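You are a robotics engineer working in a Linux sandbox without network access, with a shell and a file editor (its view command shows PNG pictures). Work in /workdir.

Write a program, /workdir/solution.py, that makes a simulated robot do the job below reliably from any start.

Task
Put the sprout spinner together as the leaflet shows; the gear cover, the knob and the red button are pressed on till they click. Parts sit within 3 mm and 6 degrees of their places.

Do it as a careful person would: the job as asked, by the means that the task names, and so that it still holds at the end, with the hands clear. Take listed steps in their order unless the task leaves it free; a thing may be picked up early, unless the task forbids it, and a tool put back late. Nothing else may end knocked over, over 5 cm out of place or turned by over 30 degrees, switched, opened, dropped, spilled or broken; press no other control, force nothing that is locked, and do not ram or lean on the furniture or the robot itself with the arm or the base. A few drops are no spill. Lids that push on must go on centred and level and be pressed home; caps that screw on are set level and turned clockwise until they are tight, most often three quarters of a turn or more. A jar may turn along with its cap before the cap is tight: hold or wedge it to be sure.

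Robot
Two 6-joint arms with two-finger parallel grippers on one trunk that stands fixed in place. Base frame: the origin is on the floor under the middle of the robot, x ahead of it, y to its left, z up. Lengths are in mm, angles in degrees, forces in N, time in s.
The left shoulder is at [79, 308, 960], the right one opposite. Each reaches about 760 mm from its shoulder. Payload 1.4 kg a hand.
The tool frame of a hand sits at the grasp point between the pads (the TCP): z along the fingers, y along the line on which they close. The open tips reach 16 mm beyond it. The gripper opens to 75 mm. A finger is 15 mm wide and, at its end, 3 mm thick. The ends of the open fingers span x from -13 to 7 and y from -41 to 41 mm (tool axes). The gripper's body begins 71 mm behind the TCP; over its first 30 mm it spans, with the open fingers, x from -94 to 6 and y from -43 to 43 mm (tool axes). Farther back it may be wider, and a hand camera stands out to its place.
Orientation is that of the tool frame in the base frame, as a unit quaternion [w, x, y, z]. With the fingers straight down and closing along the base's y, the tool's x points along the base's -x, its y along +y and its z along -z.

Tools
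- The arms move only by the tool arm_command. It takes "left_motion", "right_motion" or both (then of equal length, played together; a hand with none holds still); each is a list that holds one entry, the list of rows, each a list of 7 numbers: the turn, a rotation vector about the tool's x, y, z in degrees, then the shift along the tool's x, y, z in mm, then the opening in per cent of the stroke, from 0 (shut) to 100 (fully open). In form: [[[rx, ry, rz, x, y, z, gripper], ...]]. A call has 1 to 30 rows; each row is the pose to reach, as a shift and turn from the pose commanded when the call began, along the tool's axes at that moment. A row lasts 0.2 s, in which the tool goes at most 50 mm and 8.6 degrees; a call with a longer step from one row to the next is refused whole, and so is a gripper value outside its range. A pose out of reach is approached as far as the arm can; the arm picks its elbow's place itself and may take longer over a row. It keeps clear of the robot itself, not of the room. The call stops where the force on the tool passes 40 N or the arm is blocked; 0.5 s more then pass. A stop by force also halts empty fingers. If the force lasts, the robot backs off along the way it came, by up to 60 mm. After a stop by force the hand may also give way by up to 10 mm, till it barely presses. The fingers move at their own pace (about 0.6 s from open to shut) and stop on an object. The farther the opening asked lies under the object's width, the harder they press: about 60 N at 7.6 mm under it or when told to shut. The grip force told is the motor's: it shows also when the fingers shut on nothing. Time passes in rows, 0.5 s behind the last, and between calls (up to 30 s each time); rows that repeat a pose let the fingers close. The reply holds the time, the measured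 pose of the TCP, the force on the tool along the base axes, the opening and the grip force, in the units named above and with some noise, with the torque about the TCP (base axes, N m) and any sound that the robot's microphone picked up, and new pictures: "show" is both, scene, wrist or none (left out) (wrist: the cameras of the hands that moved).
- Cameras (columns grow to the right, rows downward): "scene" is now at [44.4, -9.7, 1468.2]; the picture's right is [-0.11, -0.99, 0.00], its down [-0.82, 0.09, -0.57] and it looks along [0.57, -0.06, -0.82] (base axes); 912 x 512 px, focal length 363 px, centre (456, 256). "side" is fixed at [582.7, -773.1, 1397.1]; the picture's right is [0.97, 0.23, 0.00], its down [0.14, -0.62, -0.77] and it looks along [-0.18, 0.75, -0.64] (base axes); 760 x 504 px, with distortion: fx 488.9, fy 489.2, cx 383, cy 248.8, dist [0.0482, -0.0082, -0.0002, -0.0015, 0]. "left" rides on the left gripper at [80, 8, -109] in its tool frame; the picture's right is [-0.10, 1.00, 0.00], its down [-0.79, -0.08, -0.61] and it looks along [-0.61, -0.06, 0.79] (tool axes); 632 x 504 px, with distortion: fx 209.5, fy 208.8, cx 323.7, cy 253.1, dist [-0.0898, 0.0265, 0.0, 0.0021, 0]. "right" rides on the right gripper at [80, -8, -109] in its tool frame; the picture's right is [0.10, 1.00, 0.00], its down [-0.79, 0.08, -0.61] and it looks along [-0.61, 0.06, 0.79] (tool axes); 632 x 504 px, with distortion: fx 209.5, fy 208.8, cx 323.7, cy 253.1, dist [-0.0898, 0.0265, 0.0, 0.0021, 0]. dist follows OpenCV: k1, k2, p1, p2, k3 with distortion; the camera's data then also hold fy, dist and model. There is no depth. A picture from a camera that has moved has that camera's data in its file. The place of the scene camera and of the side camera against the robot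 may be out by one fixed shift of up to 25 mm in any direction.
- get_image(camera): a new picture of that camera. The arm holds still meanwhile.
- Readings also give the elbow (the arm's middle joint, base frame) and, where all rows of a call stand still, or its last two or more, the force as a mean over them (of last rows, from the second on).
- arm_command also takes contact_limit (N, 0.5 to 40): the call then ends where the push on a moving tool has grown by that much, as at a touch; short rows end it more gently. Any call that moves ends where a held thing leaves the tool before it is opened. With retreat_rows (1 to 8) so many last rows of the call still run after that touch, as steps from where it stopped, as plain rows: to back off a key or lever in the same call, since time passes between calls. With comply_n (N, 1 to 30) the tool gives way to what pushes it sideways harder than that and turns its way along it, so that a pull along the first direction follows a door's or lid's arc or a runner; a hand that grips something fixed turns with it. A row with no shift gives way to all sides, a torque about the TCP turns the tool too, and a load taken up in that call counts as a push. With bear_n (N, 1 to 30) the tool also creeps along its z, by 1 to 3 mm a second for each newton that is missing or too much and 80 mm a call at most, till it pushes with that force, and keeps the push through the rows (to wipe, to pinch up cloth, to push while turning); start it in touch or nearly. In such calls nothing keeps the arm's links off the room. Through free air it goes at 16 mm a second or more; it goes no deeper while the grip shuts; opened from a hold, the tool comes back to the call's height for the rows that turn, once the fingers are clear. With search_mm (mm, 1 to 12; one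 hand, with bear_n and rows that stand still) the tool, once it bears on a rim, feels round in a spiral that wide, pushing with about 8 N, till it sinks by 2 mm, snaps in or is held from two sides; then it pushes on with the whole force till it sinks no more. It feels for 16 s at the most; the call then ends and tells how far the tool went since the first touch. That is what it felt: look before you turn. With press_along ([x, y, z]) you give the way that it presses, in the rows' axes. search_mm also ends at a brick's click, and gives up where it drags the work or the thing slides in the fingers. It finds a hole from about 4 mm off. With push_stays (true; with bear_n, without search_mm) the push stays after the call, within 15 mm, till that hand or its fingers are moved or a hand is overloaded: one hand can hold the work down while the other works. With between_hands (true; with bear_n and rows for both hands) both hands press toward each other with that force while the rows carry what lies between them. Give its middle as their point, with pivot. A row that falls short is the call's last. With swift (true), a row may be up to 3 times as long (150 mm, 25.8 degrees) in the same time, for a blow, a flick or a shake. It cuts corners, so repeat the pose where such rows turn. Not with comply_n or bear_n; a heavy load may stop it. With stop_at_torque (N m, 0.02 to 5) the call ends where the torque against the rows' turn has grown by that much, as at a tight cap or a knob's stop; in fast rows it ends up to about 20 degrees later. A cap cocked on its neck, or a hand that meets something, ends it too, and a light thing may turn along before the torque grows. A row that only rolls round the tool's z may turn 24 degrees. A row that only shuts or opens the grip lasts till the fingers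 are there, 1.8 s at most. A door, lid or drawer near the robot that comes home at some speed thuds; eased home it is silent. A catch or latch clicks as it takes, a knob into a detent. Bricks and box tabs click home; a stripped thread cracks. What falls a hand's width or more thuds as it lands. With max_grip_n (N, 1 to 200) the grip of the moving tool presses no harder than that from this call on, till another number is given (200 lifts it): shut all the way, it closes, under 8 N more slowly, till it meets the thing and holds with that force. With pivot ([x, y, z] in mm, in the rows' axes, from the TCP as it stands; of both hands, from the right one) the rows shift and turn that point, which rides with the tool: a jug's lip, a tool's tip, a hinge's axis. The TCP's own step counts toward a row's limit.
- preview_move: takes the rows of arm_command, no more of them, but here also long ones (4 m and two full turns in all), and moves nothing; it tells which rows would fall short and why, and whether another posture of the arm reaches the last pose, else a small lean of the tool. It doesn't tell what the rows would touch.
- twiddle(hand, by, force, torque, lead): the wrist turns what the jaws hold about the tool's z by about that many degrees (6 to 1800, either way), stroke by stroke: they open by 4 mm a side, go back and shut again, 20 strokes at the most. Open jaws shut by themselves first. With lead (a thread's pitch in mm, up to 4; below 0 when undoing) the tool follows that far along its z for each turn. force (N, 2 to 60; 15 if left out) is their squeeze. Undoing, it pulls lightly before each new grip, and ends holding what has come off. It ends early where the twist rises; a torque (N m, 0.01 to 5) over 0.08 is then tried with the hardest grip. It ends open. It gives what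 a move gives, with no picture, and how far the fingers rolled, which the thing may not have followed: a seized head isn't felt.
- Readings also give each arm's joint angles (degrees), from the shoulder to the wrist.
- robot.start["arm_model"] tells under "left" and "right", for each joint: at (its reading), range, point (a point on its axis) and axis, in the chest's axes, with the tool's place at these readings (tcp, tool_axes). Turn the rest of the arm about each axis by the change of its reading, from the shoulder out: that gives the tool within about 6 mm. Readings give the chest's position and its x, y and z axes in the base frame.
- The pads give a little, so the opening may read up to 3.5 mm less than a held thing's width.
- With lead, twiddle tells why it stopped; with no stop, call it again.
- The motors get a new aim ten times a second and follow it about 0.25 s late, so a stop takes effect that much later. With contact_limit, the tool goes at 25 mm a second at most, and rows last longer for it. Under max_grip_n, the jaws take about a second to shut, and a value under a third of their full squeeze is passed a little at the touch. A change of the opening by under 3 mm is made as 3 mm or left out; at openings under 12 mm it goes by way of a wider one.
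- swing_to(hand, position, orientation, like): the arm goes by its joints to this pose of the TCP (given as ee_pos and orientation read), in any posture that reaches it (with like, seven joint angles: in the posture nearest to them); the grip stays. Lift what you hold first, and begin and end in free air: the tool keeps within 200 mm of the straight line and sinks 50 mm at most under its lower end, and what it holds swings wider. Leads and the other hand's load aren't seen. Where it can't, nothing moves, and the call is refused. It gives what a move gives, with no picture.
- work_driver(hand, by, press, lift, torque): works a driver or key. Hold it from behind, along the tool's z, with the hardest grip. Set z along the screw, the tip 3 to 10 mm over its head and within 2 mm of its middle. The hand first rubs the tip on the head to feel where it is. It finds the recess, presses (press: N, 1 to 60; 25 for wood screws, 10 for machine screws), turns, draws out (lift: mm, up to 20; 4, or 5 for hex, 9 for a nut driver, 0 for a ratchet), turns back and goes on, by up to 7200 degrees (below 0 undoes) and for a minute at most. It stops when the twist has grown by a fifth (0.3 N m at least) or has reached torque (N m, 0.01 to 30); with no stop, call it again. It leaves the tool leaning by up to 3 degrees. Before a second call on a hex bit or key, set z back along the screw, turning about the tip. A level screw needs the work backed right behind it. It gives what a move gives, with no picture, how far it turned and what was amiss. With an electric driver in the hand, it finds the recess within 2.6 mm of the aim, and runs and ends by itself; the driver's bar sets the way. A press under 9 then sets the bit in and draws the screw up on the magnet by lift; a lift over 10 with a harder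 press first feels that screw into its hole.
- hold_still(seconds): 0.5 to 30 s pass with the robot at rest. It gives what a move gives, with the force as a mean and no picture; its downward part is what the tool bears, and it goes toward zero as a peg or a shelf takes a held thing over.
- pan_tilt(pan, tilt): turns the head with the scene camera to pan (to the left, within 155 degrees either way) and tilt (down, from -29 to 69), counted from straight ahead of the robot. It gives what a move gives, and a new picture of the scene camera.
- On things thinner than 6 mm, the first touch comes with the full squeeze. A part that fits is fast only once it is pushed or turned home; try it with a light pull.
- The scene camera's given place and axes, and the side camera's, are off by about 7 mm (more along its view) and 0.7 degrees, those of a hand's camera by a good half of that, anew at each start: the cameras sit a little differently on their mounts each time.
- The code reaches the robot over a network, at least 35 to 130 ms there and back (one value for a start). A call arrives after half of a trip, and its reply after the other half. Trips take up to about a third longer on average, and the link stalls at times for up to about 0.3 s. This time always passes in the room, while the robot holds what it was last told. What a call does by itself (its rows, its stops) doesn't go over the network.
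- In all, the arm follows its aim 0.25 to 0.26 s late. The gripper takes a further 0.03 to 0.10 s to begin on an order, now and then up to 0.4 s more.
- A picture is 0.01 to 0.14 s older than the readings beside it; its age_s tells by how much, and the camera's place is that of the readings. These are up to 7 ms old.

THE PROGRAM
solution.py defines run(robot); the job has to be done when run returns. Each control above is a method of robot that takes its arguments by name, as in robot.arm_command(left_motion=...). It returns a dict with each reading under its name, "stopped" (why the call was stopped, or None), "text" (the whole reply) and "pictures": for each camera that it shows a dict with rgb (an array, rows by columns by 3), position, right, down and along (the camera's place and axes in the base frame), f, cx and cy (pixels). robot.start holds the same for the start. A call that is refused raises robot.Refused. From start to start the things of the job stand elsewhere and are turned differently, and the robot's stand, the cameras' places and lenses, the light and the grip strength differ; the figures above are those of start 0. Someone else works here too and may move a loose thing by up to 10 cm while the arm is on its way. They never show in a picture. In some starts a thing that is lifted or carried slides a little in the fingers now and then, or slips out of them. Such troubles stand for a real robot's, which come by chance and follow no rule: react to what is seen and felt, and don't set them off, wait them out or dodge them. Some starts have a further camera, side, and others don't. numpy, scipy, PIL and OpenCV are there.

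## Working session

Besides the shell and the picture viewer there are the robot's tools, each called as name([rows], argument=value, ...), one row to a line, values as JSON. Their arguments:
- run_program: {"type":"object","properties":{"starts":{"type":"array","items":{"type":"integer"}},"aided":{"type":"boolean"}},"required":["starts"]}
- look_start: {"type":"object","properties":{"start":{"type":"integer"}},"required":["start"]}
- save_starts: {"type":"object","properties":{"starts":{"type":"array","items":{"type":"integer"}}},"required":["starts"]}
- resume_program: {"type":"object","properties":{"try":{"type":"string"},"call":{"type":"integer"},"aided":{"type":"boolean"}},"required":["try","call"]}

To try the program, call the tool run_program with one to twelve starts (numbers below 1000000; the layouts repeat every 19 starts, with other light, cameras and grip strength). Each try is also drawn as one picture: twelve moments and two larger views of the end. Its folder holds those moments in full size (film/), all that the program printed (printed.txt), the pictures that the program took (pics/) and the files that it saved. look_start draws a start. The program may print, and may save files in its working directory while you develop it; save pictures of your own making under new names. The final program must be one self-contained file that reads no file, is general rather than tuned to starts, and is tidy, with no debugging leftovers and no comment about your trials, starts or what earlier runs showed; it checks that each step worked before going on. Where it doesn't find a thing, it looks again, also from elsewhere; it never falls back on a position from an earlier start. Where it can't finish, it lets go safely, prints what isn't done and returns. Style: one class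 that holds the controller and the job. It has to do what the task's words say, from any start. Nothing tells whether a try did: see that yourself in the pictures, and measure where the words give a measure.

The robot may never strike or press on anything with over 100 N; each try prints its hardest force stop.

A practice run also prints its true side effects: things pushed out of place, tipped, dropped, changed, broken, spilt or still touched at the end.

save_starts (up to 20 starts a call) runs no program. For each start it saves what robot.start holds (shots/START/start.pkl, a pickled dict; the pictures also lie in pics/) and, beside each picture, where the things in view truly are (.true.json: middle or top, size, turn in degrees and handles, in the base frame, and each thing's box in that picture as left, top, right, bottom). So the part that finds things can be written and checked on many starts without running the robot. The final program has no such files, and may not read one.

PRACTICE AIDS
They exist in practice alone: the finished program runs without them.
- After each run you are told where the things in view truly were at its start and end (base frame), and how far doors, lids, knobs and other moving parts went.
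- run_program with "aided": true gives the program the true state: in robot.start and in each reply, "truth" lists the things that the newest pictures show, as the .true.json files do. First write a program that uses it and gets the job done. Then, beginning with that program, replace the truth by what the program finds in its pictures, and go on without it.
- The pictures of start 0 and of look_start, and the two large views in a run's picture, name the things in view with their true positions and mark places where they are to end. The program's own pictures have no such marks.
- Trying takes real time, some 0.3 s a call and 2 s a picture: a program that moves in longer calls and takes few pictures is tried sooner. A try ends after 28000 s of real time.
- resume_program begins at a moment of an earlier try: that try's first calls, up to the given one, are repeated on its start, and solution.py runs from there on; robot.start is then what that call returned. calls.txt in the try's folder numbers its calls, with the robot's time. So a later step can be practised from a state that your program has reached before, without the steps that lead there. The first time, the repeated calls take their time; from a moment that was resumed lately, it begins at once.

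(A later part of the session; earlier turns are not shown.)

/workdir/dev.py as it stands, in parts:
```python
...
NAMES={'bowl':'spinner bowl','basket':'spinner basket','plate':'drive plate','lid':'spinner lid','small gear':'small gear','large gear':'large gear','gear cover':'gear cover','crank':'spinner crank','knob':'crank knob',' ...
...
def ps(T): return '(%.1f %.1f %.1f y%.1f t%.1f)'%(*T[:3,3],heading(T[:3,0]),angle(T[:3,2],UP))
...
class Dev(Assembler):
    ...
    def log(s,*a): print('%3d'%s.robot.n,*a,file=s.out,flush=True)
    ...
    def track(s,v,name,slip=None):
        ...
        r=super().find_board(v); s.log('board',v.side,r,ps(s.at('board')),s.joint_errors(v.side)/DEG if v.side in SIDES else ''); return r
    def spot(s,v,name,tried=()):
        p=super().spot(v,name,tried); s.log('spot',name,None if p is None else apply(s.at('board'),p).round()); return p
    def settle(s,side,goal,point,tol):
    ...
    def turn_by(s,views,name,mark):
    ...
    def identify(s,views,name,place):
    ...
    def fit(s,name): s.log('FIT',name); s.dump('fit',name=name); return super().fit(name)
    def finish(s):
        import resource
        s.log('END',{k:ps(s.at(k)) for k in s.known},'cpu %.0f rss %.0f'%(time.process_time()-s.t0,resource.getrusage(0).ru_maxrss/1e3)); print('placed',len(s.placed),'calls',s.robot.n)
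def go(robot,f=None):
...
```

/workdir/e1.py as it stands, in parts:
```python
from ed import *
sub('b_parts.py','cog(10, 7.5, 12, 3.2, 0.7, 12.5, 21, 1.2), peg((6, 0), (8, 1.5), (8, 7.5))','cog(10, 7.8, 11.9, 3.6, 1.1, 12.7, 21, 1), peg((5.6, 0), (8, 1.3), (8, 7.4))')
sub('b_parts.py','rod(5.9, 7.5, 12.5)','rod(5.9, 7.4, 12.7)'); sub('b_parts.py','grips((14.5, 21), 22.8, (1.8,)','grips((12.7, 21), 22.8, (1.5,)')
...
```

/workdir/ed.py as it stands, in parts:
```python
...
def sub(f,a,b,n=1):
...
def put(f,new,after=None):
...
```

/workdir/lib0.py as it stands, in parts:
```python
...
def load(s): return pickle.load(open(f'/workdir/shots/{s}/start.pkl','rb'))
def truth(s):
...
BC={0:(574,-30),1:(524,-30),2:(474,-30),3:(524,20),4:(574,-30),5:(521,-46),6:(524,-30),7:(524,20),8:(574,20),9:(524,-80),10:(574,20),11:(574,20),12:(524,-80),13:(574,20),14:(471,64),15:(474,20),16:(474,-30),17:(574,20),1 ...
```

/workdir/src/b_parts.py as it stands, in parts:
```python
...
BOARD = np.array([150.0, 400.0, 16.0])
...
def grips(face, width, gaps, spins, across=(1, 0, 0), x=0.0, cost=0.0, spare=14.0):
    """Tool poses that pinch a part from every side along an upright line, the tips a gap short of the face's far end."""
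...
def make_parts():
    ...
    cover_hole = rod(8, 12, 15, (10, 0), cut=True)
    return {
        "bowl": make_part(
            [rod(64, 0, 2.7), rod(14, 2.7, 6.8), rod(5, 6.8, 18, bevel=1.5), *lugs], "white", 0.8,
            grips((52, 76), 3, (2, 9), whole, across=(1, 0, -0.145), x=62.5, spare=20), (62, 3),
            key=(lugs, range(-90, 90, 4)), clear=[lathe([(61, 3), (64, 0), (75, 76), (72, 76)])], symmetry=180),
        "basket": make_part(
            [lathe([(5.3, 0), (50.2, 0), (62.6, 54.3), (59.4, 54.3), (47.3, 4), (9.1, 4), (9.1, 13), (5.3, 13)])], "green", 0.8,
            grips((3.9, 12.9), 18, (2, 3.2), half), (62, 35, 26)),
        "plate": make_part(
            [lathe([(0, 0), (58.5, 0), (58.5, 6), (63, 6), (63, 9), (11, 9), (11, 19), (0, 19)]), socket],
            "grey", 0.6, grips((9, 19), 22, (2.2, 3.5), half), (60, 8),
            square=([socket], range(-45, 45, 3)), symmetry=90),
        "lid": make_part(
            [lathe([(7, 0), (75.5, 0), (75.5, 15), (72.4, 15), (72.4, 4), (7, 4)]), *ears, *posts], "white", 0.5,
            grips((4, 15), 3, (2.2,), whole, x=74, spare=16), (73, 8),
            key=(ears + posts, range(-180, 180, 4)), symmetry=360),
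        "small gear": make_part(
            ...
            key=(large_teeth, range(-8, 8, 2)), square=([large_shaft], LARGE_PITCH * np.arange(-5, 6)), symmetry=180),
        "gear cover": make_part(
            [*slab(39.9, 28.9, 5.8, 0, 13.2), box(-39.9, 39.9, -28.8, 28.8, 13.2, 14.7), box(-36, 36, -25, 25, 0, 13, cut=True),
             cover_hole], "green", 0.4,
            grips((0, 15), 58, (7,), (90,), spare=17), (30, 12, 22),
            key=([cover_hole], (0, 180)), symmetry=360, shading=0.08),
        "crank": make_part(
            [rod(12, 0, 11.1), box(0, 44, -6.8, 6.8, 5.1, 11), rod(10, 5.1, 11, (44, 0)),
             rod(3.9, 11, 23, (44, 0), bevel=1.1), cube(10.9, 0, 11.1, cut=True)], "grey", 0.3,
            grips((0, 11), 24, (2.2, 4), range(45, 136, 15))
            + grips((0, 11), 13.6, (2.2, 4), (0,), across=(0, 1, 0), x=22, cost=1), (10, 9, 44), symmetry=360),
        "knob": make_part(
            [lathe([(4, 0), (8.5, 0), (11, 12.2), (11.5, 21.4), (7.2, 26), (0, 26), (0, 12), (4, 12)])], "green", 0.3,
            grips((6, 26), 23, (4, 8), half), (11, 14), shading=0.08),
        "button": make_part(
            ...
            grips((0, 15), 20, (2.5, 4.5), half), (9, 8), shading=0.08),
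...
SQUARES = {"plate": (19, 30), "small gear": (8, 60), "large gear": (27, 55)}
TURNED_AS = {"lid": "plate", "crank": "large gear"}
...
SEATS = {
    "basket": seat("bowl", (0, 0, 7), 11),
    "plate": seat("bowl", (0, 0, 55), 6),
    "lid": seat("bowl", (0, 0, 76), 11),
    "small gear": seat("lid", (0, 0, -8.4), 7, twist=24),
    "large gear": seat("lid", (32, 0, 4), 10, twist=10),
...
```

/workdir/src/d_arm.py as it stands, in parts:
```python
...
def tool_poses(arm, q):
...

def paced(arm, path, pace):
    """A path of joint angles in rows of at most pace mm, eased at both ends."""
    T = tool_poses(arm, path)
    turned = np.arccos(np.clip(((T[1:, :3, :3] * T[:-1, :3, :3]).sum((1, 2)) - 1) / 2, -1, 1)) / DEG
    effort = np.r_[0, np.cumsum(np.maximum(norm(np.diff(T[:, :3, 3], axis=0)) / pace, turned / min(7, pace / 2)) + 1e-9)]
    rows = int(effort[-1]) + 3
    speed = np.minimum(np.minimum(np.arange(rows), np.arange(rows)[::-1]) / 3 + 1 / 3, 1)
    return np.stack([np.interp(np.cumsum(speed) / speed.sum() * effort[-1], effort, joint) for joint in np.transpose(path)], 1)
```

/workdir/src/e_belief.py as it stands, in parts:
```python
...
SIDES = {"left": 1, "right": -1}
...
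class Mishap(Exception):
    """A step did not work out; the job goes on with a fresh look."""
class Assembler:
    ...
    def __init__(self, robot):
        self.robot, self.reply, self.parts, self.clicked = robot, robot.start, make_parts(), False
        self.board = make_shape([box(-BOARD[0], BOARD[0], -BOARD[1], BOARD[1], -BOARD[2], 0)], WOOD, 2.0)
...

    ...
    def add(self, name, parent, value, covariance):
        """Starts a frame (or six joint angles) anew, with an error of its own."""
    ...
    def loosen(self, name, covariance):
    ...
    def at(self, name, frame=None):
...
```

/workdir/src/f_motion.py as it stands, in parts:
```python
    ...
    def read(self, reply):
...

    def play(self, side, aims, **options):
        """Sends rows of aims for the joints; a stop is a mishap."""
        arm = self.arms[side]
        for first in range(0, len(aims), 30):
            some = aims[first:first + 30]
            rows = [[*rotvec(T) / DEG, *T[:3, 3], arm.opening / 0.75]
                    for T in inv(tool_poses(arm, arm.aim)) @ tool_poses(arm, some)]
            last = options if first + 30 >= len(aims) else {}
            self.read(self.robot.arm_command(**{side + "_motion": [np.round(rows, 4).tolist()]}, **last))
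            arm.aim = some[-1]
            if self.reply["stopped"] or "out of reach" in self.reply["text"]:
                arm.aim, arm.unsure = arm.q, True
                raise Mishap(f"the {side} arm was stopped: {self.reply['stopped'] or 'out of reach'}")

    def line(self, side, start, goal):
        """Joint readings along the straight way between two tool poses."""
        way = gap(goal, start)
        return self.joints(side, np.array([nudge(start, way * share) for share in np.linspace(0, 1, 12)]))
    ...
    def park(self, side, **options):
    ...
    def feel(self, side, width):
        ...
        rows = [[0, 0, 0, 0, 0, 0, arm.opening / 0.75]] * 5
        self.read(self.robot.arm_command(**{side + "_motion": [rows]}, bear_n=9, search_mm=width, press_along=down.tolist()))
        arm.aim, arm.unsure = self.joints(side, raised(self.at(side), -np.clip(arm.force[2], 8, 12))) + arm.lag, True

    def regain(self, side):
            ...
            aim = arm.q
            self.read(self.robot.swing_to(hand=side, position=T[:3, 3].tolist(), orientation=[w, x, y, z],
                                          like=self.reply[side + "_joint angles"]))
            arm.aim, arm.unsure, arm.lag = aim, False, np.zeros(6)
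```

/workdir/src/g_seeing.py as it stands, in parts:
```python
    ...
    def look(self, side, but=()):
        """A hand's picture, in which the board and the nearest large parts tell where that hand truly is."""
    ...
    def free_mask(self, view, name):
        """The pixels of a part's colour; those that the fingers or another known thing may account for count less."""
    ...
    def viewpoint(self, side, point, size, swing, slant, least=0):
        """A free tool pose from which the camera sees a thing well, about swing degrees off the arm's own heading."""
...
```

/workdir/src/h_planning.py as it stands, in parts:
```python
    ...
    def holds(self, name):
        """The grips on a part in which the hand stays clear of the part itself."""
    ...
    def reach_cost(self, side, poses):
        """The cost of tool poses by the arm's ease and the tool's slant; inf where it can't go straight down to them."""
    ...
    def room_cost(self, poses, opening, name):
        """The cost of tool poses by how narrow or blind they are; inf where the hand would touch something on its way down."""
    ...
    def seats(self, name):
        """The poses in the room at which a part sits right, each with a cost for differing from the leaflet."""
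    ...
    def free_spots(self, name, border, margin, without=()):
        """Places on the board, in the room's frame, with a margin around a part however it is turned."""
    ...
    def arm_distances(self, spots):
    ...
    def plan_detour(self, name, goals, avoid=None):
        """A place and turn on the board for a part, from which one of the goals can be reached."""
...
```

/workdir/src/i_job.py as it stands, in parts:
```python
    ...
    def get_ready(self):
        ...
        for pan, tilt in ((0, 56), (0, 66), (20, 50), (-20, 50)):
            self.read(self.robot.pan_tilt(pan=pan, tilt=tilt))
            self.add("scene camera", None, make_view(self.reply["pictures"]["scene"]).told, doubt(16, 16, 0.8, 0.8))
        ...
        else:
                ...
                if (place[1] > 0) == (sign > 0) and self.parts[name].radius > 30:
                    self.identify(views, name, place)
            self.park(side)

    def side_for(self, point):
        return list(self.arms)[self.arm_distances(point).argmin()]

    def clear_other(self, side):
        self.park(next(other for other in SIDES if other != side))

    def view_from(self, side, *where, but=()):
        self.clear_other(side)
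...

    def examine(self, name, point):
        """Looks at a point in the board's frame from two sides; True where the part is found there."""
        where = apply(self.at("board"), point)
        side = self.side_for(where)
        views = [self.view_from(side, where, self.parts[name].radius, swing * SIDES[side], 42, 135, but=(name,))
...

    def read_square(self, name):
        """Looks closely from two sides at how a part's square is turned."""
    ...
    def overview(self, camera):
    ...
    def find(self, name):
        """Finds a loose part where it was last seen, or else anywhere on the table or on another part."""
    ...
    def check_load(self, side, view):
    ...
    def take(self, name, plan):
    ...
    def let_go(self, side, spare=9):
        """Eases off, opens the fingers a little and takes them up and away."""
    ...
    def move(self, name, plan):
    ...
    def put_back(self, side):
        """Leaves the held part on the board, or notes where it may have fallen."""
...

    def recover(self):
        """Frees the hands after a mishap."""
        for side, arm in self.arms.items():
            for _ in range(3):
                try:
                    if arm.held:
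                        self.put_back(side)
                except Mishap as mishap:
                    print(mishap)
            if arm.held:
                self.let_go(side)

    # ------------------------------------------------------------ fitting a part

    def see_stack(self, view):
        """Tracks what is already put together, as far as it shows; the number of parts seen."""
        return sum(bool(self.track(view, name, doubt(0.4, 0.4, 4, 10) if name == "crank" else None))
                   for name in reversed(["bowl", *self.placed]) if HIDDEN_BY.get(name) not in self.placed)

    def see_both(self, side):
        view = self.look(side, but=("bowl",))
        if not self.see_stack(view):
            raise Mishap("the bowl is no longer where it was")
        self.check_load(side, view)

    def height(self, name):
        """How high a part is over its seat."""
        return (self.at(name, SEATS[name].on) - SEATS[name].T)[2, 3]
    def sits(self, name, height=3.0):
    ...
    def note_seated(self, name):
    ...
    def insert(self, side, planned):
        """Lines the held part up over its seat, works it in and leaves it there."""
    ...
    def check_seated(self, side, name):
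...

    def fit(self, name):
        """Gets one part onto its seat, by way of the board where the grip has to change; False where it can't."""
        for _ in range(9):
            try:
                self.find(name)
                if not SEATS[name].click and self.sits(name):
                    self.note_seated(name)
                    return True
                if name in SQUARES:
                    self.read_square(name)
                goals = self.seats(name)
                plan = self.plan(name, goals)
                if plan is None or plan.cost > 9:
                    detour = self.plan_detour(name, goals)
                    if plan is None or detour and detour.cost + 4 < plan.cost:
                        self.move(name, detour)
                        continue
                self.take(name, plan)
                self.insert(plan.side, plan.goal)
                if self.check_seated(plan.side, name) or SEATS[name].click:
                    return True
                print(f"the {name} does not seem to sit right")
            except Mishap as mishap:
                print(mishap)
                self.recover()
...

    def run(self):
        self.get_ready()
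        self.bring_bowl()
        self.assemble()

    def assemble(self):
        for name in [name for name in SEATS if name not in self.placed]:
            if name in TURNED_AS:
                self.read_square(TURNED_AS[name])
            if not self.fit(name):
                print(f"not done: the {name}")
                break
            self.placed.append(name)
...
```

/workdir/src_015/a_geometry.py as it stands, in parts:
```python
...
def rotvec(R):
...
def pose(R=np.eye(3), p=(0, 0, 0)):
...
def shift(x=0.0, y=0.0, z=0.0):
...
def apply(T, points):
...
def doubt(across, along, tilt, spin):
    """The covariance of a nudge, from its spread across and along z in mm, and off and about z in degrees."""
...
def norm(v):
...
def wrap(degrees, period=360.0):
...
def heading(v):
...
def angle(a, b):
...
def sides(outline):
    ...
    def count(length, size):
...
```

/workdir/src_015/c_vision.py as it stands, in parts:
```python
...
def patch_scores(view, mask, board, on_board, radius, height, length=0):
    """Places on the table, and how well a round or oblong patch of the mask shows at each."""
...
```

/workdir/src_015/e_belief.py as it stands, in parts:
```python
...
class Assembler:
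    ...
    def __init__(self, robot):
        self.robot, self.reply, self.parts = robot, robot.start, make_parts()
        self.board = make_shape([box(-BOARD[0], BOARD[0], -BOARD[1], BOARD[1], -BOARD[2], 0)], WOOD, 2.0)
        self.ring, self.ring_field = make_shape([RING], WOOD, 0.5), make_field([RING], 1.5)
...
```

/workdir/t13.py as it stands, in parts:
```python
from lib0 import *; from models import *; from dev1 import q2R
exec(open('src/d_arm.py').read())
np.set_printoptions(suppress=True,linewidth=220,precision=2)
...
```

```bash
cd /workdir && cp -r src src_018 && python - <<'E'
from ed import *
sub('b_parts.py','rod(3.9, 11, 23, (44, 0), bevel=1.1)','rod(3.9, 0, 23, (44, 0), bevel=1.1)')
put('f_motion.py','''
    def command(self, control, **arguments):
        try:
            self.read(control(**arguments))
        except self.robot.Refused as refusal:
            raise Mishap(f"a move was refused: {refusal}") from None
''',after='read')
put('f_motion.py','''
    def play(self, side, aims, **options):
        """Sends rows of aims for the joints; a stop is a mishap."""
        arm = self.arms[side]
        path = np.vstack([arm.aim, aims])
        aims = np.vstack([np.linspace(a, b, 2 + int(n))[1:] for a, b, n in zip(path, path[1:], efforts(arm, path, 45))])
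        for first in range(0, len(aims), 30):
            some = aims[first:first + 30]
            rows = [[*rotvec(T) / DEG, *T[:3, 3], arm.opening / 0.75]
                    for T in inv(tool_poses(arm, arm.aim)) @ tool_poses(arm, some)]
            last = options if first + 30 >= len(aims) else {}
            self.command(self.robot.arm_command, **{side + "_motion": [np.round(rows, 4).tolist()]}, **last)
            arm.aim = some[-1]
            if self.reply["stopped"] or "out of reach" in self.reply["text"]:
                arm.aim, arm.unsure = arm.q, True
                raise Mishap(f"the {side} arm was stopped: {self.reply['stopped'] or 'out of reach'}")
''')
put('d_arm.py','''
def efforts(arm, path, pace):
    """How many rows each step of a path of joint angles takes, at pace mm a row."""
    T = tool_poses(arm, path)
    turned = np.arccos(np.clip(((T[1:, :3, :3] * T[:-1, :3, :3]).sum((1, 2)) - 1) / 2, -1, 1)) / DEG
    return np.maximum(norm(np.diff(T[:, :3, 3], axis=0)) / pace, turned / min(7.5, pace / 2))
''',after='raised')
put('d_arm.py','''
def paced(arm, path, pace):
    """A path of joint angles in rows of at most pace mm, eased at both ends."""
    effort = np.r_[0, np.cumsum(efforts(arm, path, pace) + 1e-9)]
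    rows = int(effort[-1]) + 3
    speed = np.minimum(np.minimum(np.arange(rows), np.arange(rows)[::-1]) / 3 + 1 / 3, 1)
    return np.stack([np.interp(np.cumsum(speed) / speed.sum() * effort[-1], effort, joint) for joint in np.transpose(path)], 1)
''')
sub('f_motion.py','''        self.read(self.robot.arm_command(**{side + "_motion": [rows]}, bear_n=9, search_mm=width, press_along=down.tolist()))''',
'''        self.command(self.robot.arm_command, **{side + "_motion": [rows]}, bear_n=9, search_mm=width, press_along=down.tolist())''')
sub('f_motion.py','''            self.read(self.robot.swing_to(hand=side, position=T[:3, 3].tolist(), orientation=[w, x, y, z],
                                          like=self.reply[side + "_joint angles"]))
''','''            self.command(self.robot.swing_to, hand=side, position=T[:3, 3].tolist(), orientation=[w, x, y, z],
                         like=self.reply[side + "_joint angles"])
''')
sub('i_job.py','self.read(self.robot.pan_tilt(pan=pan, tilt=tilt))','self.command(self.robot.pan_tilt, pan=pan, tilt=tilt)')
put('g_seeing.py','''
    def spot(self, view, name, tried=(), level=0.0):
        """The likeliest place of a part's middle at this level, in the board's frame, leaving out the places tried."""
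        part = self.parts[name]
        places, score = patch_scores(view, self.free_mask(view, name), self.at("board", view.frame) @ shift(z=level),
                                     part.tint == "white", *part.spot)
        for place in tried:
            score[norm(places[..., :2] - place[:2]) < part.spot[0] + 20] = -1
        return places.reshape(-1, 3)[score.argmax()] + (level + part.centre[2]) * UP if score.max() > 0.12 else None
''')
put('i_job.py','''
    def side_for(self, point):
        """The nearest empty hand."""
        return list(self.arms)[(self.arm_distances(point) + [1e3 * bool(arm.held) for arm in self.arms.values()]).argmin()]
''')
put('i_job.py','''
    def find_stack(self):
        """Finds the bowl again with all that it holds, by the topmost wide part and by the lugs."""
        stack = ["bowl", *self.placed]
        top = [name for name in stack if self.parts[name].radius > 55][-1]
        was, tried = self.at("bowl", "board"), []
        for camera in (None, "scene", *SIDES):
            place = apply(self.at(top, "board"), self.parts[top].centre)
            if camera:
                view = self.overview(camera)
                self.known -= set(stack)
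                place = self.spot(view, top, tried, self.at(top, "board")[2, 3])
                self.known |= set(stack)
                if place is None:
                    continue
                tried.append(place)
            self.add("bowl", "board", pose(was, (*place[:2], was[2, 3])), doubt(6, 0.3, 0.2, 3))
            views = self.view_twice(top, place, stack)
            if all([self.track(view, top) for view in views]):
                self.turn_by(views, "bowl", self.parts["bowl"].key)
                self.loosen("bowl", doubt(1, 0, 0, 2))
                self.stack_lost = not all([self.see_stack(view) for view in views])
                if not self.stack_lost:
                    return
        self.add("bowl", "board", was, doubt(2, 0.3, 0.2, 2))
        raise Mishap("the bowl is not to be seen")
''',after='find')
put('i_job.py','''
    def view_twice(self, name, point, but):
        """Views of a part at a point in the board's frame, from two sides."""
        where = apply(self.at("board"), point)
        side = self.side_for(where)
        return [self.view_from(side, where, self.parts[name].radius, swing * SIDES[side], 42, 135, but=but) for swing in (30, -30)]
''',after='view_from')
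put('i_job.py','''
    def examine(self, name, point):
        return self.identify(self.view_twice(name, point, (name,)), name, point)
''')
put('i_job.py','''
    def see_both(self, side):
        view = self.look(side, but=("bowl",))
        self.stack_lost = not self.see_stack(view)
        if self.stack_lost:
            raise Mishap("the bowl is no longer where it was")
        self.check_load(side, view)
''')
put('i_job.py','''
    def recover(self):
        """Frees the hands after a mishap, and makes sure of the bowl's place."""
        for _ in range(4):
            try:
                if self.stack_lost:
                    self.stack_lost = False
                    self.find_stack()
                for side, arm in self.arms.items():
                    if arm.held:
                        self.put_back(side)
                return
            except Mishap as mishap:
                print(mishap)

    def persist(self, tries, step, *arguments):
        """Repeats a step till it gives True."""
        for _ in range(tries):
            try:
                if step(*arguments):
                    return True
            except Mishap as mishap:
                print(mishap)
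                self.recover()
        return False
''')
put('i_job.py','''
    def bring_bowl(self, shifted):
        """Works toward a place for the bowl where both arms reach it from above; True once it stands there."""
        self.find("bowl")
        if self.arm_distances(self.at("bowl")[:3, 3]).max() < 532:
            return True
        light = [name for name in sorted(self.known) if self.parts[name].radius < 60 and shifted.count(name) < 3]
        spots = self.free_spots("bowl", 58, 8, without=light)
        if not len(spots):
            return True
        blocked = {name: np.array([norm((apply(self.at(name), self.parts[name].cloud) - spot)[:, :2]).min() < 100
                                   for spot in spots]) for name in light}
        reach = self.arm_distances(spots).max(0)
        edge = apply(inv(self.at("board")), spots)[:, 0] < 65 - BOARD[0]
        best = (np.maximum(reach - 490, 0) ** 2 / 400 + 1.5 * edge + 2 * sum(blocked.values())).argmin()
        if reach[best] > self.arm_distances(self.at("bowl")[:3, 3]).max() - 15:
            return True
        for name in light:
            if blocked[name][best]:
                shifted.append(name)
                self.find(name)
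                self.move(name, self.plan_detour(name, [], avoid=spots[best]))
        goals = [(pose(rz(spin), spots[best]), abs(wrap(spin, 90)) / 30) for spin in range(0, 360, 15)]
        self.move("bowl", self.plan("bowl", goals) or self.plan_detour("bowl", goals))
        return False
''')
put('i_job.py','''
    def fit(self, name):
        """Puts a part on its seat, or first down on the board where the grip has to change; True once it sits."""
        if name in TURNED_AS:
            self.read_square(TURNED_AS[name])
        self.find(name)
        if not SEATS[name].click and self.sits(name):
            self.note_seated(name)
            return True
        if name in SQUARES:
            self.read_square(name)
        goals = self.seats(name)
        plan = self.plan(name, goals)
        if plan is None or plan.cost > 9:
            detour = self.plan_detour(name, goals)
            if plan is None or detour and detour.cost + 4 < plan.cost:
                self.move(name, detour)
                return False
        self.take(name, plan)
        self.insert(plan.side, plan.goal)
        if not SEATS[name].click and not self.check_seated(plan.side, name):
            raise Mishap(f"the {name} does not seem to sit right")
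        return True
''')
put('i_job.py','''
    def withdraw(self):
        for side, arm in self.arms.items():
            if arm.held:
                self.let_go(side)
            self.park(side)
        return True
''',after='fit')
put('i_job.py','''
    def assemble(self):
        for name in list(SEATS)[len(self.placed):]:
            if not self.persist(12, self.fit, name):
                return
            self.placed.append(name)
''')
put('i_job.py','''
    def run(self):
        if self.persist(3, self.get_ready):
            self.persist(10, self.bring_bowl, [])
            if "bowl" in self.known:
                self.assemble()
        self.persist(3, self.withdraw)
        for name in list(SEATS)[len(self.placed):]:
            print(f"not done: the {name} is not on its seat")
''')
sub('i_job.py','''                    self.identify(views, name, place)
            self.park(side)
''','''                    self.identify(views, name, place)
            self.park(side)
        return True
''')
sub('e_belief.py','self.robot, self.reply, self.parts, self.clicked = robot, robot.start, make_parts(), False','self.robot, self.reply, self.parts = robot, robot.start, make_parts()\n        self.clicked = self.stack_lost = False')
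E
python - <<'E'
s=open('/workdir/dev.py').read()
s=s.replace('''    def spot(s,v,name,tried=()):
        p=super().spot(v,name,tried)''','''    def spot(s,v,name,*a):
        p=super().spot(v,name,*a)''')
s=s.replace("    def finish(s):","    def find_stack(s): s.log('STACK'); super().find_stack(); s.log('STACK found',ps(s.at('bowl')))\n    def finish(s):")
s=s.replace("limit=7","limit=9")
open('/workdir/dev.py','w').write(s)
E
cat > solution.py <<'E'
import sys,os; sys.path.insert(0,'/workdir')
import dev
from dev import *
def run(robot): dev.go(robot)
E
bash smoke.sh; cat tplan.py
```

```text
ended 15 swing_to
 12    spin bowl [-90 -86 -82  86] [0.15 0.14 0.13 0.12] (530.8 -28.0 754.2 y-90.1 t0.4)
 12 IDENT bowl 0.64 (531.5 -27.7 753.3 y-89.6 t0.1) 1.9s
 12 IDENT crank 0.42 (338.1 -342.7 753.3 y-4.4 t0.0) 0.2s
from viz import *
r=Run('runs/015_start5')
for sn in r.S:
    if sn['tag']=='plan':
        A=r.restore(sn); name=sn['name']; t=time.time()
        if name=='bowl': continue
        g=A.seats(name); p=A.plan(name,g); t1=time.time(); d=A.plan_detour(name,g); t2=time.time(); l=cheapest(A.plan_lying(s,name,A.takes(s,name)) for s in SIDES)
        print(name,p and round(p.cost,1),d and round(d.cost,1),l and round(l.cost,1),'%.1f %.1f %.1f'%(t1-t,t2-t1,time.time()-t2))
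```

```bash
cd /workdir && python - <<'E'
from ed import *
sub('i_job.py','''        if name in TURNED_AS:
            self.read_square(TURNED_AS[name])
        self.find(name)
''','''        self.find(name)
''')
sub('i_job.py','''        if name in SQUARES:
            self.read_square(name)
        goals''','''        if name in TURNED_AS and norm(self.at(name, "bowl")[:2, 3]) > 110:
            self.read_square(TURNED_AS[name])
        if name in SQUARES:
            self.read_square(name)
        goals''')
E
cat lib0.py | head -30; python - <<'E'
import sys; sys.path.insert(0,'/workdir')
from lib0 import *
t=truth(17); 
for k,v in t.items(): print(k,{a:b for a,b in v.items() if a not in('box','name')})
E
ls shots | tr '\n' ' '
```

```text
import pickle, json, numpy as np, cv2
def load(s): return pickle.load(open(f'/workdir/shots/{s}/start.pkl','rb'))
def truth(s):
    T={}
    import glob
    for f in glob.glob(f'/workdir/shots/{s}/pics/*.true.json'):
        for t in json.load(open(f))['things']: T[t['name']]=t
    return T
def save(n,rgb): cv2.imwrite(n,np.ascontiguousarray(rgb[...,::-1]))
def camK(p):
    return np.array([[p['f'],0,p['cx']],[0,p.get('fy',p['f']),p['cy']],[0,0,1.]]), np.array(p.get('dist',np.zeros(5)),float)
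def camR(p): return np.array([p['right'],p['down'],p['along']],float)
def proj(p,X):
    K,D=camK(p); Xc=(np.array(X,float).reshape(-1,3)-p['position'])@camR(p).T
    return cv2.projectPoints(Xc,np.zeros(3),np.zeros(3),K,D)[0].reshape(-1,2)
def ortho(p,c,ex,ey,w,h,s):
    u,v=np.meshgrid((np.arange(w)-w/2)*s,(np.arange(h)-h/2)*s)
    X=np.array(c)+u[...,None]*np.array(ex)+v[...,None]*np.array(ey)
    m=proj(p,X).reshape(h,w,2).astype(np.float32)
    return cv2.remap(p['rgb'],m[...,0],m[...,1],cv2.INTER_CUBIC)
def virt(p,c,half,n=400):
    "undistorted view looking at c, upright"
    z=np.array(c,float)-p['position']; z/=np.linalg.norm(z); x=-np.array(p['right']); x=x-z*(x@z); x/=np.linalg.norm(x); y=np.cross(z,x)
    return ortho(p,c,x,y,n,n,2*half/n)
def grid(ims,n):
    ims=list(ims)
    while len(ims)%n: ims.append(ims[0]*0)
    return np.vstack([np.hstack(ims[i:i+n]) for i in range(0,len(ims),n)])
def gam(im,g=.7): return (255*(im/255.)**g).astype(np.uint8)
BC={0:(574,-30),1:(524,-30),2:(474,-30),3:(524,20),4:(574,-30),5:(521,-46),6:(524,-30),7:(524,20),8:(574,20),9:(524,-80),10:(574,20),11:(574,20),12:(524,-80),13:(574,20),14:(471,64),15:(474,20),16:(474,-30),17:(574,20),18:(476,49)}
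spinner bowl {'centre': [624.0, 20.0, 799.0], 'size': [194.0, 150.0, 87.0], 'yaw': -90.0, 'tilt': 0, 'foot_top_z': [756.0, 843.0]}
spinner basket {'centre': [644.0, 210.0, 783.0], 'size': [124.0, 126.0, 54.0], 'yaw': -90.0, 'tilt': 0, 'foot_top_z': [756.0, 810.0]}
drive plate {'centre': [494.0, 429.0, 763.0], 'size': [126.0, 126.0, 19.0], 'yaw': -178.0, 'tilt': 14, 'foot_top_z': [738.0, 789.0]}
spinner lid {'centre': [629.0, -215.0, 763.0], 'size': [192.0, 150.0, 15.0], 'yaw': -90.0, 'tilt': 0, 'foot_top_z': [756.0, 771.0]}
small gear {'centre': [484.0, -78.0, 766.0], 'size': [24.0, 23.0, 21.0], 'yaw': 155.0, 'tilt': 0, 'foot_top_z': [756.0, 777.0]}
large gear {'centre': [484.0, -230.0, 771.0], 'size': [47.0, 48.0, 30.0], 'yaw': 9.0, 'tilt': 0, 'foot_top_z': [756.0, 786.0]}
spinner crank {'centre': [516.0, -411.0, 749.0], 'size': [66.0, 24.0, 23.0], 'yaw': -11.0, 'tilt': 119, 'foot_top_z': [732.0, 767.0]}
gear cover {'centre': [474.0, 128.0, 763.0], 'size': [80.0, 58.0, 15.0], 'yaw': -145.0, 'tilt': 0, 'foot_top_z': [756.0, 771.0]}
crank knob {'centre': [521.0, -314.0, 769.0], 'size': [23.0, 23.0, 26.0], 'yaw': 9.0, 'tilt': 0, 'foot_top_z': [756.0, 782.0]}
brake button {'centre': [658.0, 378.0, 763.0], 'size': [20.0, 20.0, 15.0], 'yaw': -22.0, 'tilt': 0, 'foot_top_z': [756.0, 771.0]}
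door lever {'centre': [289.0, 672.0, 1021.0], 'handles': [[258.0, 594.0, 1022.0]], 'moves': 'turns', 'axis': [0.0, -1.0, 0.0], 'pivot': [328.0, 652.0, 1020.0], 'now': -0.0, 'shut_open': [0.0, 40.0]}
door {'centre': [0.0, 672.0, 999.0], 'handles': [[272.0, 592.0, 978.0]], 'moves': 'turns', 'axis': [0.0, 0.0, -1.0], 'pivot': [-392.0, 648.0, 1000.0], 'now': 0.0, 'shut_open': [0.0, 100.0]}
checked napkin {'centre': [620.0, -492.0, 761.0], 'corners': [[655.0, -593.0, 741.0], [745.0, -541.0, 743.0], [542.0, -422.0, 742.0], [517.0, -470.0, 742.0]], 'top_z': 801.0, 'own_corners': [[627.0, -447.0, 741.0], [517.0, -470.0, 742.0], [645.0, -500.0, 780.0], [709.0, -546.0, 741.0]], 'lies_open': 0.27}
0 1 10 11 12 13 14 15 16 17 18 2 3 4 5 6 7 8 9 
```

```bash
cd /workdir && cat > tsim.py <<'E'
"planner-only simulation from true poses"
from viz import *
from lib0 import load,truth,BC
class Sim(Assembler):
    def __init__(s,n):
        super().__init__(Record(start=load(n))); t=truth(n); s.out=[]
        s.add('board',None,shift(*BC[n],755.7),0)
        for name,p in s.parts.items():
            if NAMES[name] not in t: s.out.append('MISSING '+name); continue
            g=t[NAMES[name]]; best=None
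            for az in (range(0,360,5) if g['tilt'] else [0]):
                R=rot(rz(az)[:,0]*g['tilt']*DEG)@rz(g['yaw']+(180 if name=='lid' and 0 else 0))
                if g['tilt']: R=rz(g['yaw']-heading(R[:,0]))@R
                T=pose(R,g['centre']-R@p.centre); X=apply(T,p.cloud); Y=X-(*BC[n],755.7)
                pen=np.maximum(np.minimum(-Y[:,2],(BOARD[:2]-abs(Y[:,:2])).min(1)),0).max()+abs(min(X[:,2].min()-740,X[:,2].min()-755.7,key=abs))
                if best is None or pen<best[0]: best=pen,T
            s.add(name,'board',inv(s.at('board'))@best[1],0); s.known.add(name)
            if not g['tilt']: s.nodes[name].value[2,3]=0 if s.nodes[name].value[2,3]>-8 else -16
    def find(s,name):
        w=apply(s.at(name),s.parts[name].centre); side=s.side_for(w)
        for sw in (30,-30): s.viewpoint(side,w,s.parts[name].radius,sw*SIDES[side],42,135)
    def read_square(s,n): pass
    def take(s,name,plan): s.cur=name; s.out.append('%s:%s%.0f'%(name[:7],plan.side[0],plan.cost))
    def set_down(s,side,goal): s.add(s.cur,'board',inv(s.at('board'))@goal,0); s.out[-1]+='>t%.0f'%angle(goal[:3,2],UP)
    def insert(s,side,goal): s.add(s.cur,'board',inv(s.at('board'))@goal,0); s.note_seated(s.cur)
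    def check_seated(s,*a): return True
    def persist(s,n,step,*a):
        for _ in range(n):
            try:
                if step(*a): return True
            except Mishap as m: s.out.append('!! '+str(m)); return False
if __name__=='__main__':
    for n in map(int,sys.argv[1:]):
        t=time.time(); A=Sim(n); A.persist(10,A.bring_bowl,[]); A.out.append('@%.0f'%A.arm_distances(A.at('bowl')[:3,3]).max()); A.assemble(); print(n,' '.join(A.out),'%.0fs'%(time.time()-t),flush=True)
E
(python tsim.py 0 1 2 3 4 5 6 7 8 9 > a.out 2>&1 &  python tsim.py 10 11 12 13 14 15 16 17 18 > b.out 2>&1; wait); cat a.out b.out
```

```text
0 bowl:r0>t0 @518 !! no way to take the basket 1s
1 small g:l1>t0 bowl:r0>t0 @510 basket:l3 plate:l0 lid:r2 small g:l0 large g:r0 gear co:l1>t0 gear co:l1>t0 gear co:l1>t0 gear co:l1>t0 gear co:l1>t0 gear co:l1>t0 gear co:l1>t0 gear co:l1>t0 gear co:l1>t0 gear co:l1>t0 gear co:l1>t0 gear co:l1>t0 13s
2 gear co:l1>t0 bowl:l0>t0 @482 basket:l1 plate:l0 lid:r2 small g:l0 large g:r0 gear co:l0 crank:r0 knob:r0 button:l0 8s
3 gear co:l1>t0 small g:l0>t0 bowl:l0>t0 @489 basket:l3 plate:l0 lid:r2 small g:l0 large g:r0 gear co:l0 crank:r0 knob:r1 button:l0 9s
4 small g:l1>t0 bowl:r0>t0 @528 basket:l7 plate:l1 lid:r0 small g:l1 large g:r1 !! no way to take the gear cover 5s
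5 gear co:l1>t0 bowl:r0>t0 @487 basket:l4 plate:l0 lid:r4 small g:r0 large g:r0 gear co:r3 crank:r0 knob:r0 button:l4 7s
6 gear co:l2>t0 bowl:r0>t0 @495 basket:l4 plate:l0 lid:r2 small g:l2 large g:r0 gear co:l2 crank:r0 knob:r1 button:l3 6s
7 gear co:l1>t0 bowl:l0>t0 @489 basket:l3 plate:l0 lid:r2 small g:r0 large g:r0 gear co:l0 crank:r0 knob:r1 button:l1 7s
8 gear co:l0>t0 small g:r0>t0 bowl:l2>t0 @519 basket:l5 plate:l0 lid:r2 small g:r0 large g:r0 gear co:l2>t0 gear co:l2>t0 gear co:l2>t0 gear co:l2>t0 gear co:l2>t0 gear co:l2>t0 gear co:l2>t0 gear co:l2>t0 gear co:l2>t0 gear co:l2>t0 gear co:l2>t0 gear co:l2>t0 12s
9 gear co:l1>t0 bowl:r0>t0 @489 basket:l4 plate:l0 lid:r2 small g:r0 large g:r0 gear co:l1 crank:r1 knob:r1 button:l1 7s
10 bowl:l0>t0 @529 basket:l5 plate:l0 lid:r2 small g:r1 large g:r0 gear co:l3>t0 gear co:l3 crank:r1 knob:r2 button:l3 7s
11 gear co:l0>t0 small g:r1>t0 bowl:l2>t0 @519 basket:l4 plate:l0 lid:r2 small g:r0 large g:r0 gear co:l2 crank:r0 knob:r1 button:l3 7s
12 gear co:l0>t0 bowl:r0>t0 @489 basket:l4 plate:l0 lid:r0 small g:r0 large g:r0 gear co:l0 crank:r0 knob:r0 button:l1 7s
13 gear co:l1>t0 bowl:l2>t0 @519 basket:l5 plate:l0 lid:r2 small g:r0 large g:r0 gear co:l2 crank:r0 knob:r1 button:l4 6s
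14 bowl:l0>t0 @490 basket:l0 plate:l0 lid:r2 small g:r0 large g:r0 gear co:l0 crank:r1 knob:r1 button:l0 7s
15 gear co:l1>t0 bowl:l0>t0 @481 basket:l0 plate:l0 lid:r3 small g:r0 large g:r0 gear co:l0 crank:r0 knob:r0 button:l0 8s
16 bowl:l0>t0 @516 basket:l3 plate:l0 lid:r3 small g:r0 large g:r0 gear co:l5>t0 gear co:l1>t0 gear co:l1>t0 gear co:l1>t0 gear co:l1>t0 gear co:l1>t0 gear co:l1>t0 gear co:l1>t0 gear co:l1>t0 gear co:l1>t0 gear co:l1>t0 gear co:l1>t0 12s
17 gear co:l0>t0 small g:r0>t0 bowl:l2>t0 @519 basket:l5 plate:l0 lid:r2 small g:r0 large g:r0 gear co:l2>t0 gear co:l2>t0 gear co:l2>t0 gear co:l2>t0 gear co:l2>t0 gear co:l2>t0 gear co:l2>t0 gear co:l2>t0 gear co:l2>t0 gear co:l2>t0 gear co:l2>t0 gear co:l2>t0 12s
18 bowl:l0>t0 @473 basket:l0 plate:l0 lid:r2 small g:l0 large g:r0 gear co:l0 crank:r0 knob:r7 button:l0 7s
```

```bash
cd /workdir && python - <<'E'
from ed import *
sub('b_parts.py','''            grips((3.9, 12.9), 18, (2, 3.2), half), (62, 35, 26)),''','''            grips((3.9, 12.9), 18, (2, 3.2), half)
            + grips((36, 55.7), 3, (2, 8), whole, across=(1, 0, -0.232), x=48.4, cost=8, spare=20), (62, 35, 26)),''')
put('h_planning.py','''
    def cover_cost(self, bowls):
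        """How hard it is to set the gear cover, which has the fewest grips, on bowls at these poses."""
        tools = SEATS["lid"].T @ SEATS["gear cover"].T @ self.holds("gear cover")["tool"]
        sides = [self.side_for(self.at("gear cover")[:3, 3])] if "gear cover" in self.known else SIDES
        costs = [[self.reach_cost(side, bowls[..., None, :, :] @ pose(rz(spin)) @ tools).min(-1) for side in sides] for spin in (0, 180)]
        return np.minimum(np.min(costs, 1).max(0), 30)
''',after='seats')
sub('i_job.py','''        if self.arm_distances(self.at("bowl")[:3, 3]).max() < 532:
            return True
''','''        now, awkward = self.arm_distances(self.at("bowl")[:3, 3]).max(), self.cover_cost(self.at("bowl")) > 6
        if now < 532 and not awkward:
            return True
''')
sub('i_job.py','''        if reach[best] > self.arm_distances(self.at("bowl")[:3, 3]).max() - 15:''','''        if reach[best] > now - 15 and not awkward:''')
sub('i_job.py','''        goals = [(pose(rz(spin), spots[best]), abs(wrap(spin, 90)) / 30) for spin in range(0, 360, 15)]
''','''        bowls = np.array([pose(rz(spin), spots[best]) for spin in range(0, 360, 15)])
        goals = list(zip(bowls, 2 * self.cover_cost(bowls)))
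''')
E
sed -i "s/A.out.append('@%.0f'%A.arm_distances(A.at('bowl')\[:3,3\]).max())/A.out.append('@%.0f y%.0f'%(A.arm_distances(A.at('bowl')[:3,3]).max(),heading(A.at('bowl')[:,0])))/" tsim.py
(python tsim.py 0 1 2 3 4 5 6 7 8 9 > a.out 2>&1 &  python tsim.py 10 11 12 13 14 15 16 17 18 > b.out 2>&1; wait); cat a.out b.out
```

```text
0 bowl:r1>t0 @518 y0 basket:l11>t0 basket:l3 plate:l0 lid:r3 small g:r0 large g:r1 gear co:l1>t0 gear co:l1 crank:r1 knob:r0 button:l0 10s
1 small g:l1>t0 bowl:r1>t0 @510 y-75 basket:l3 plate:l0 lid:r1 small g:l0 large g:r0 gear co:l1>t0 gear co:l1>t0 gear co:l1>t0 gear co:l1>t0 gear co:l1>t0 gear co:l1>t0 gear co:l1>t0 gear co:l1>t0 gear co:l1>t0 gear co:l1>t0 gear co:l1>t0 gear co:l1>t0 14s
2 gear co:l1>t0 bowl:l0>t0 @482 y-90 basket:l1 plate:l0 lid:r2 small g:l0 large g:r0 gear co:l0 crank:r0 knob:r0 button:l0 9s
3 gear co:l1>t0 small g:l0>t0 bowl:l0>t0 @489 y-60 basket:l3 plate:l0 lid:r1 small g:l0 large g:r0 gear co:l0 crank:r0 knob:r0 button:l0 9s
4 small g:l1>t0 bowl:r1>t0 @528 y-15 basket:l7 plate:l1 lid:r0 small g:l1 large g:r1 !! no way to take the gear cover 5s
5 gear co:l1>t0 bowl:r0>t0 @487 y-60 basket:l4 plate:l0 lid:r5 small g:r0 large g:r0 gear co:r3 crank:r0 knob:r0 button:l6 7s
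6 gear co:l2>t0 bowl:r0>t0 @495 y-45 basket:l4 plate:l0 lid:r0 small g:l1 large g:r0 gear co:l0 crank:r0 knob:r0 button:l3 7s
7 gear co:l1>t0 bowl:l0>t0 @489 y-30 basket:l3 plate:l0 lid:r0 small g:r0 large g:r0 gear co:l0 crank:r0 knob:r0 button:l1 7s
8 gear co:l0>t0 small g:r0>t0 bowl:l3>t0 @519 y-75 basket:l5 plate:l0 lid:r1 small g:r0 large g:r0 gear co:l1>t0 gear co:l1>t0 gear co:l1>t0 gear co:l1>t0 gear co:l1>t0 gear co:l1>t0 gear co:l1>t0 gear co:l1>t0 gear co:l1>t0 gear co:l1>t0 gear co:l1>t0 gear co:l1>t0 13s
9 gear co:l1>t0 bowl:r0>t0 @489 y-45 basket:l4 plate:l0 lid:r0 small g:r0 large g:r0 gear co:l0 crank:r0 knob:r0 button:l1 7s
10 bowl:l1>t0 @529 y-60 basket:l5 plate:l0 lid:r1 small g:r1 large g:r1 gear co:l1>t0 gear co:l1 crank:r3 knob:r1 button:l3 8s
11 gear co:l0>t0 small g:r1>t0 bowl:l3>t0 @519 y-60 basket:l4 plate:l0 lid:r1 small g:r0 large g:r0 gear co:l1 crank:r2 knob:r1 button:l3 8s
12 gear co:l0>t0 bowl:r0>t0 @489 y-15 basket:l4 plate:l0 lid:r0 small g:r0 large g:r0 gear co:l0 crank:r0 knob:r0 button:l1 7s
13 gear co:l1>t0 bowl:l3>t0 @519 y-75 basket:l5 plate:l0 lid:r1 small g:r1 large g:r0 gear co:l1 crank:r1 knob:r1 button:l4 7s
14 bowl:l0>t0 @490 y-90 basket:l0 plate:l0 lid:r2 small g:r0 large g:r0 gear co:l0 crank:r1 knob:r1 button:l0 7s
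15 gear co:l1>t0 bowl:l0>t0 @481 y-90 basket:l0 plate:l0 lid:r3 small g:r0 large g:r0 gear co:l0 crank:r0 knob:r0 button:l0 8s
16 bowl:l1>t0 @516 y-90 basket:l3 plate:l0 lid:r3 small g:r0 large g:r0 gear co:l5>t0 gear co:l1>t0 gear co:l1>t0 gear co:l1>t0 gear co:l1>t0 gear co:l1>t0 gear co:l1>t0 gear co:l1>t0 gear co:l1>t0 gear co:l1>t0 gear co:l1>t0 gear co:l1>t0 12s
17 gear co:l0>t0 small g:r0>t0 bowl:l3>t0 @519 y-60 basket:l5 plate:l0 lid:r1 small g:r0 large g:r0 gear co:l1>t0 gear co:l1>t0 gear co:l1>t0 gear co:l1>t0 gear co:l1>t0 gear co:l1>t0 gear co:l1>t0 gear co:l1>t0 gear co:l1>t0 gear co:l1>t0 gear co:l1>t0 gear co:l1>t0 12s
18 bowl:l0>t0 @473 y-90 basket:l0 plate:l0 lid:r2 small g:l0 large g:r0 gear co:l0 crank:r0 knob:r7 button:l0 7s
```

```bash
cd /workdir && cat > t33.py <<'E'
from tsim import *
for n in (16,4,8):
    A=Sim(n); A.persist(10,A.bring_bowl,[])
    for name in list(SEATS)[:5]: A.persist(5,A.fit,name); A.placed.append(name)
    name='gear cover'; H=A.holds(name); G=A.seats(name)[0][0]
    print(n,'bowl',ps(A.at('bowl')),'lid',ps(A.at('lid')),'cover',ps(A.at(name)),len(H))
    pit=[round(np.arctan2(h[0,2],-h[2,2])/DEG) for h in H['tool']]; up=[k for k,p in enumerate(pit) if abs(p)<85]
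    print(np.array(pit)[up]); 
    for side in SIDES:
        print(side,'seat reach',A.reach_cost(side,G@H['tool'][up]).round(0)); print('   take',A.reach_cost(side,A.at(name)@H['tool'][up]).round(0))
    print('room seat',A.room_cost(G@H['tool'][up],66,name).round(0)); print('room take',A.room_cost(A.at(name)@H['tool'][up],75,name).round(0))
E
python t33.py
```

```text
16 bowl (430.0 -60.0 755.7 y-90.0 t0.0) lid (430.0 -60.0 831.7 y-90.0 t0.0) cover (354.0 48.1 755.7 y-151.0 t0.0) 72
[  0 -10 -20 -30 -40 -50 -60 -70 -80  80  70  60  50  40  30  20  10   0 -10 -20 -30 -40 -50 -60 -70 -80  80  70  60  50  40  30  20  10]
left seat reach [inf inf inf inf inf inf inf inf inf inf inf inf inf inf inf inf inf inf inf inf inf inf inf inf inf inf 11.  8.  5.  3.  2.  1. inf inf]
   take [ 1.  0.  0.  1.  2.  3.  5.  8. inf inf inf inf inf  4.  1.  0.  0.  3.  1.  0.  1.  2.  3.  5.  8. 11. inf inf inf inf inf inf inf inf]
right seat reach [ 1.  0.  0.  1.  2.  3.  5.  8. 11. inf inf inf inf inf inf inf  3. inf inf inf  4.  4.  5.  7. inf inf inf inf inf inf inf inf inf inf]
   take [ 1.  0.  0.  1.  2.  3.  5.  8. inf inf inf inf inf inf inf inf inf inf inf inf inf inf inf inf inf inf inf inf inf inf inf inf inf inf]
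room seat [ 3.  3.  3.  0.  0.  0.  3.  3.  3. inf inf inf inf  0.  0.  0.  0.  0.  0.  0.  0.  0. inf inf inf inf  3.  3.  3.  0.  0.  0.  0.  0.]
room take [inf inf inf inf inf inf inf inf inf inf inf inf inf inf inf inf inf inf inf inf inf  1.  0. inf inf inf inf inf inf inf inf inf inf inf]
4 bowl (494.0 0.0 755.7 y-15.0 t0.0) lid (494.0 0.0 831.7 y-15.0 t0.0) cover (497.1 137.1 755.7 y-164.0 t0.0) 72
[  0 -10 -20 -30 -40 -50 -60 -70 -80  80  70  60  50  40  30  20  10   0 -10 -20 -30 -40 -50 -60 -70 -80  80  70  60  50  40  30  20  10]
left seat reach [inf inf inf inf inf inf inf inf inf inf inf inf inf inf inf inf inf inf inf inf inf inf inf inf inf inf 11.  8.  5.  3.  2.  1. inf inf]
   take [ 1.  0.  0.  1.  2.  3.  5.  8. 12. inf inf inf inf inf inf inf inf inf inf inf inf inf inf inf inf inf inf inf inf inf inf inf inf inf]
right seat reach [inf inf inf inf inf inf inf inf inf inf inf inf inf inf inf inf inf inf inf inf inf inf inf inf inf inf 11.  8.  5.  3.  2.  2. inf inf]
   take [inf inf inf inf  2.  3.  5.  8. 11. inf inf inf inf inf inf inf inf inf inf inf inf inf inf inf inf inf inf inf inf inf inf inf inf inf]
room seat [ 3.  3.  3.  0.  0.  0.  3.  3.  3. inf inf inf inf  0.  0.  0.  0.  0.  0.  0.  0.  0. inf inf inf inf  3.  3.  3.  0.  0.  0.  0.  0.]
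room take [inf inf inf inf inf inf inf inf inf inf inf inf inf  0.  0.  0.  3. inf inf inf inf inf inf inf inf inf inf inf inf  0.  0. inf inf inf]
8 bowl (482.0 2.0 755.7 y-75.0 t0.0) lid (482.0 2.0 831.7 y-75.0 t0.0) cover (469.1 180.9 755.7 y75.0 t0.0) 72
[  0 -10 -20 -30 -40 -50 -60 -70 -80  80  70  60  50  40  30  20  10   0 -10 -20 -30 -40 -50 -60 -70 -80  80  70  60  50  40  30  20  10]
left seat reach [inf inf inf inf inf inf inf inf inf inf inf inf inf inf inf inf inf inf inf inf inf inf inf inf inf inf 11.  8.  5.  3.  2.  1. inf inf]
   take [ 1.  0.  0.  1.  3. inf inf inf inf inf inf inf  3.  2.  1.  0.  0.  1.  0.  0.  1.  2.  3.  7. inf inf inf inf inf inf  5.  1.  0.  0.]
right seat reach [inf inf inf inf  2.  3.  5.  8. 12. inf inf inf inf inf inf inf inf inf  3.  1.  1.  2.  3.  5.  8. 12. inf inf inf inf inf inf inf inf]
   take [inf inf inf inf inf inf inf inf inf inf inf inf inf inf inf inf inf inf inf inf inf inf inf inf inf inf 11.  8.  5.  3. inf inf inf inf]
room seat [ 3.  3.  3.  0.  0.  0.  3.  3.  3. inf inf inf inf  0.  0.  0.  0.  0.  0.  0.  0.  0. inf inf inf inf  3.  3.  3.  0.  0.  0.  0.  0.]
room take [inf  0.  0.  0.  0.  0. inf inf inf inf inf inf inf inf inf inf inf  0.  0.  0.  0.  0. inf inf inf inf inf inf inf inf inf inf inf  0.]
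```

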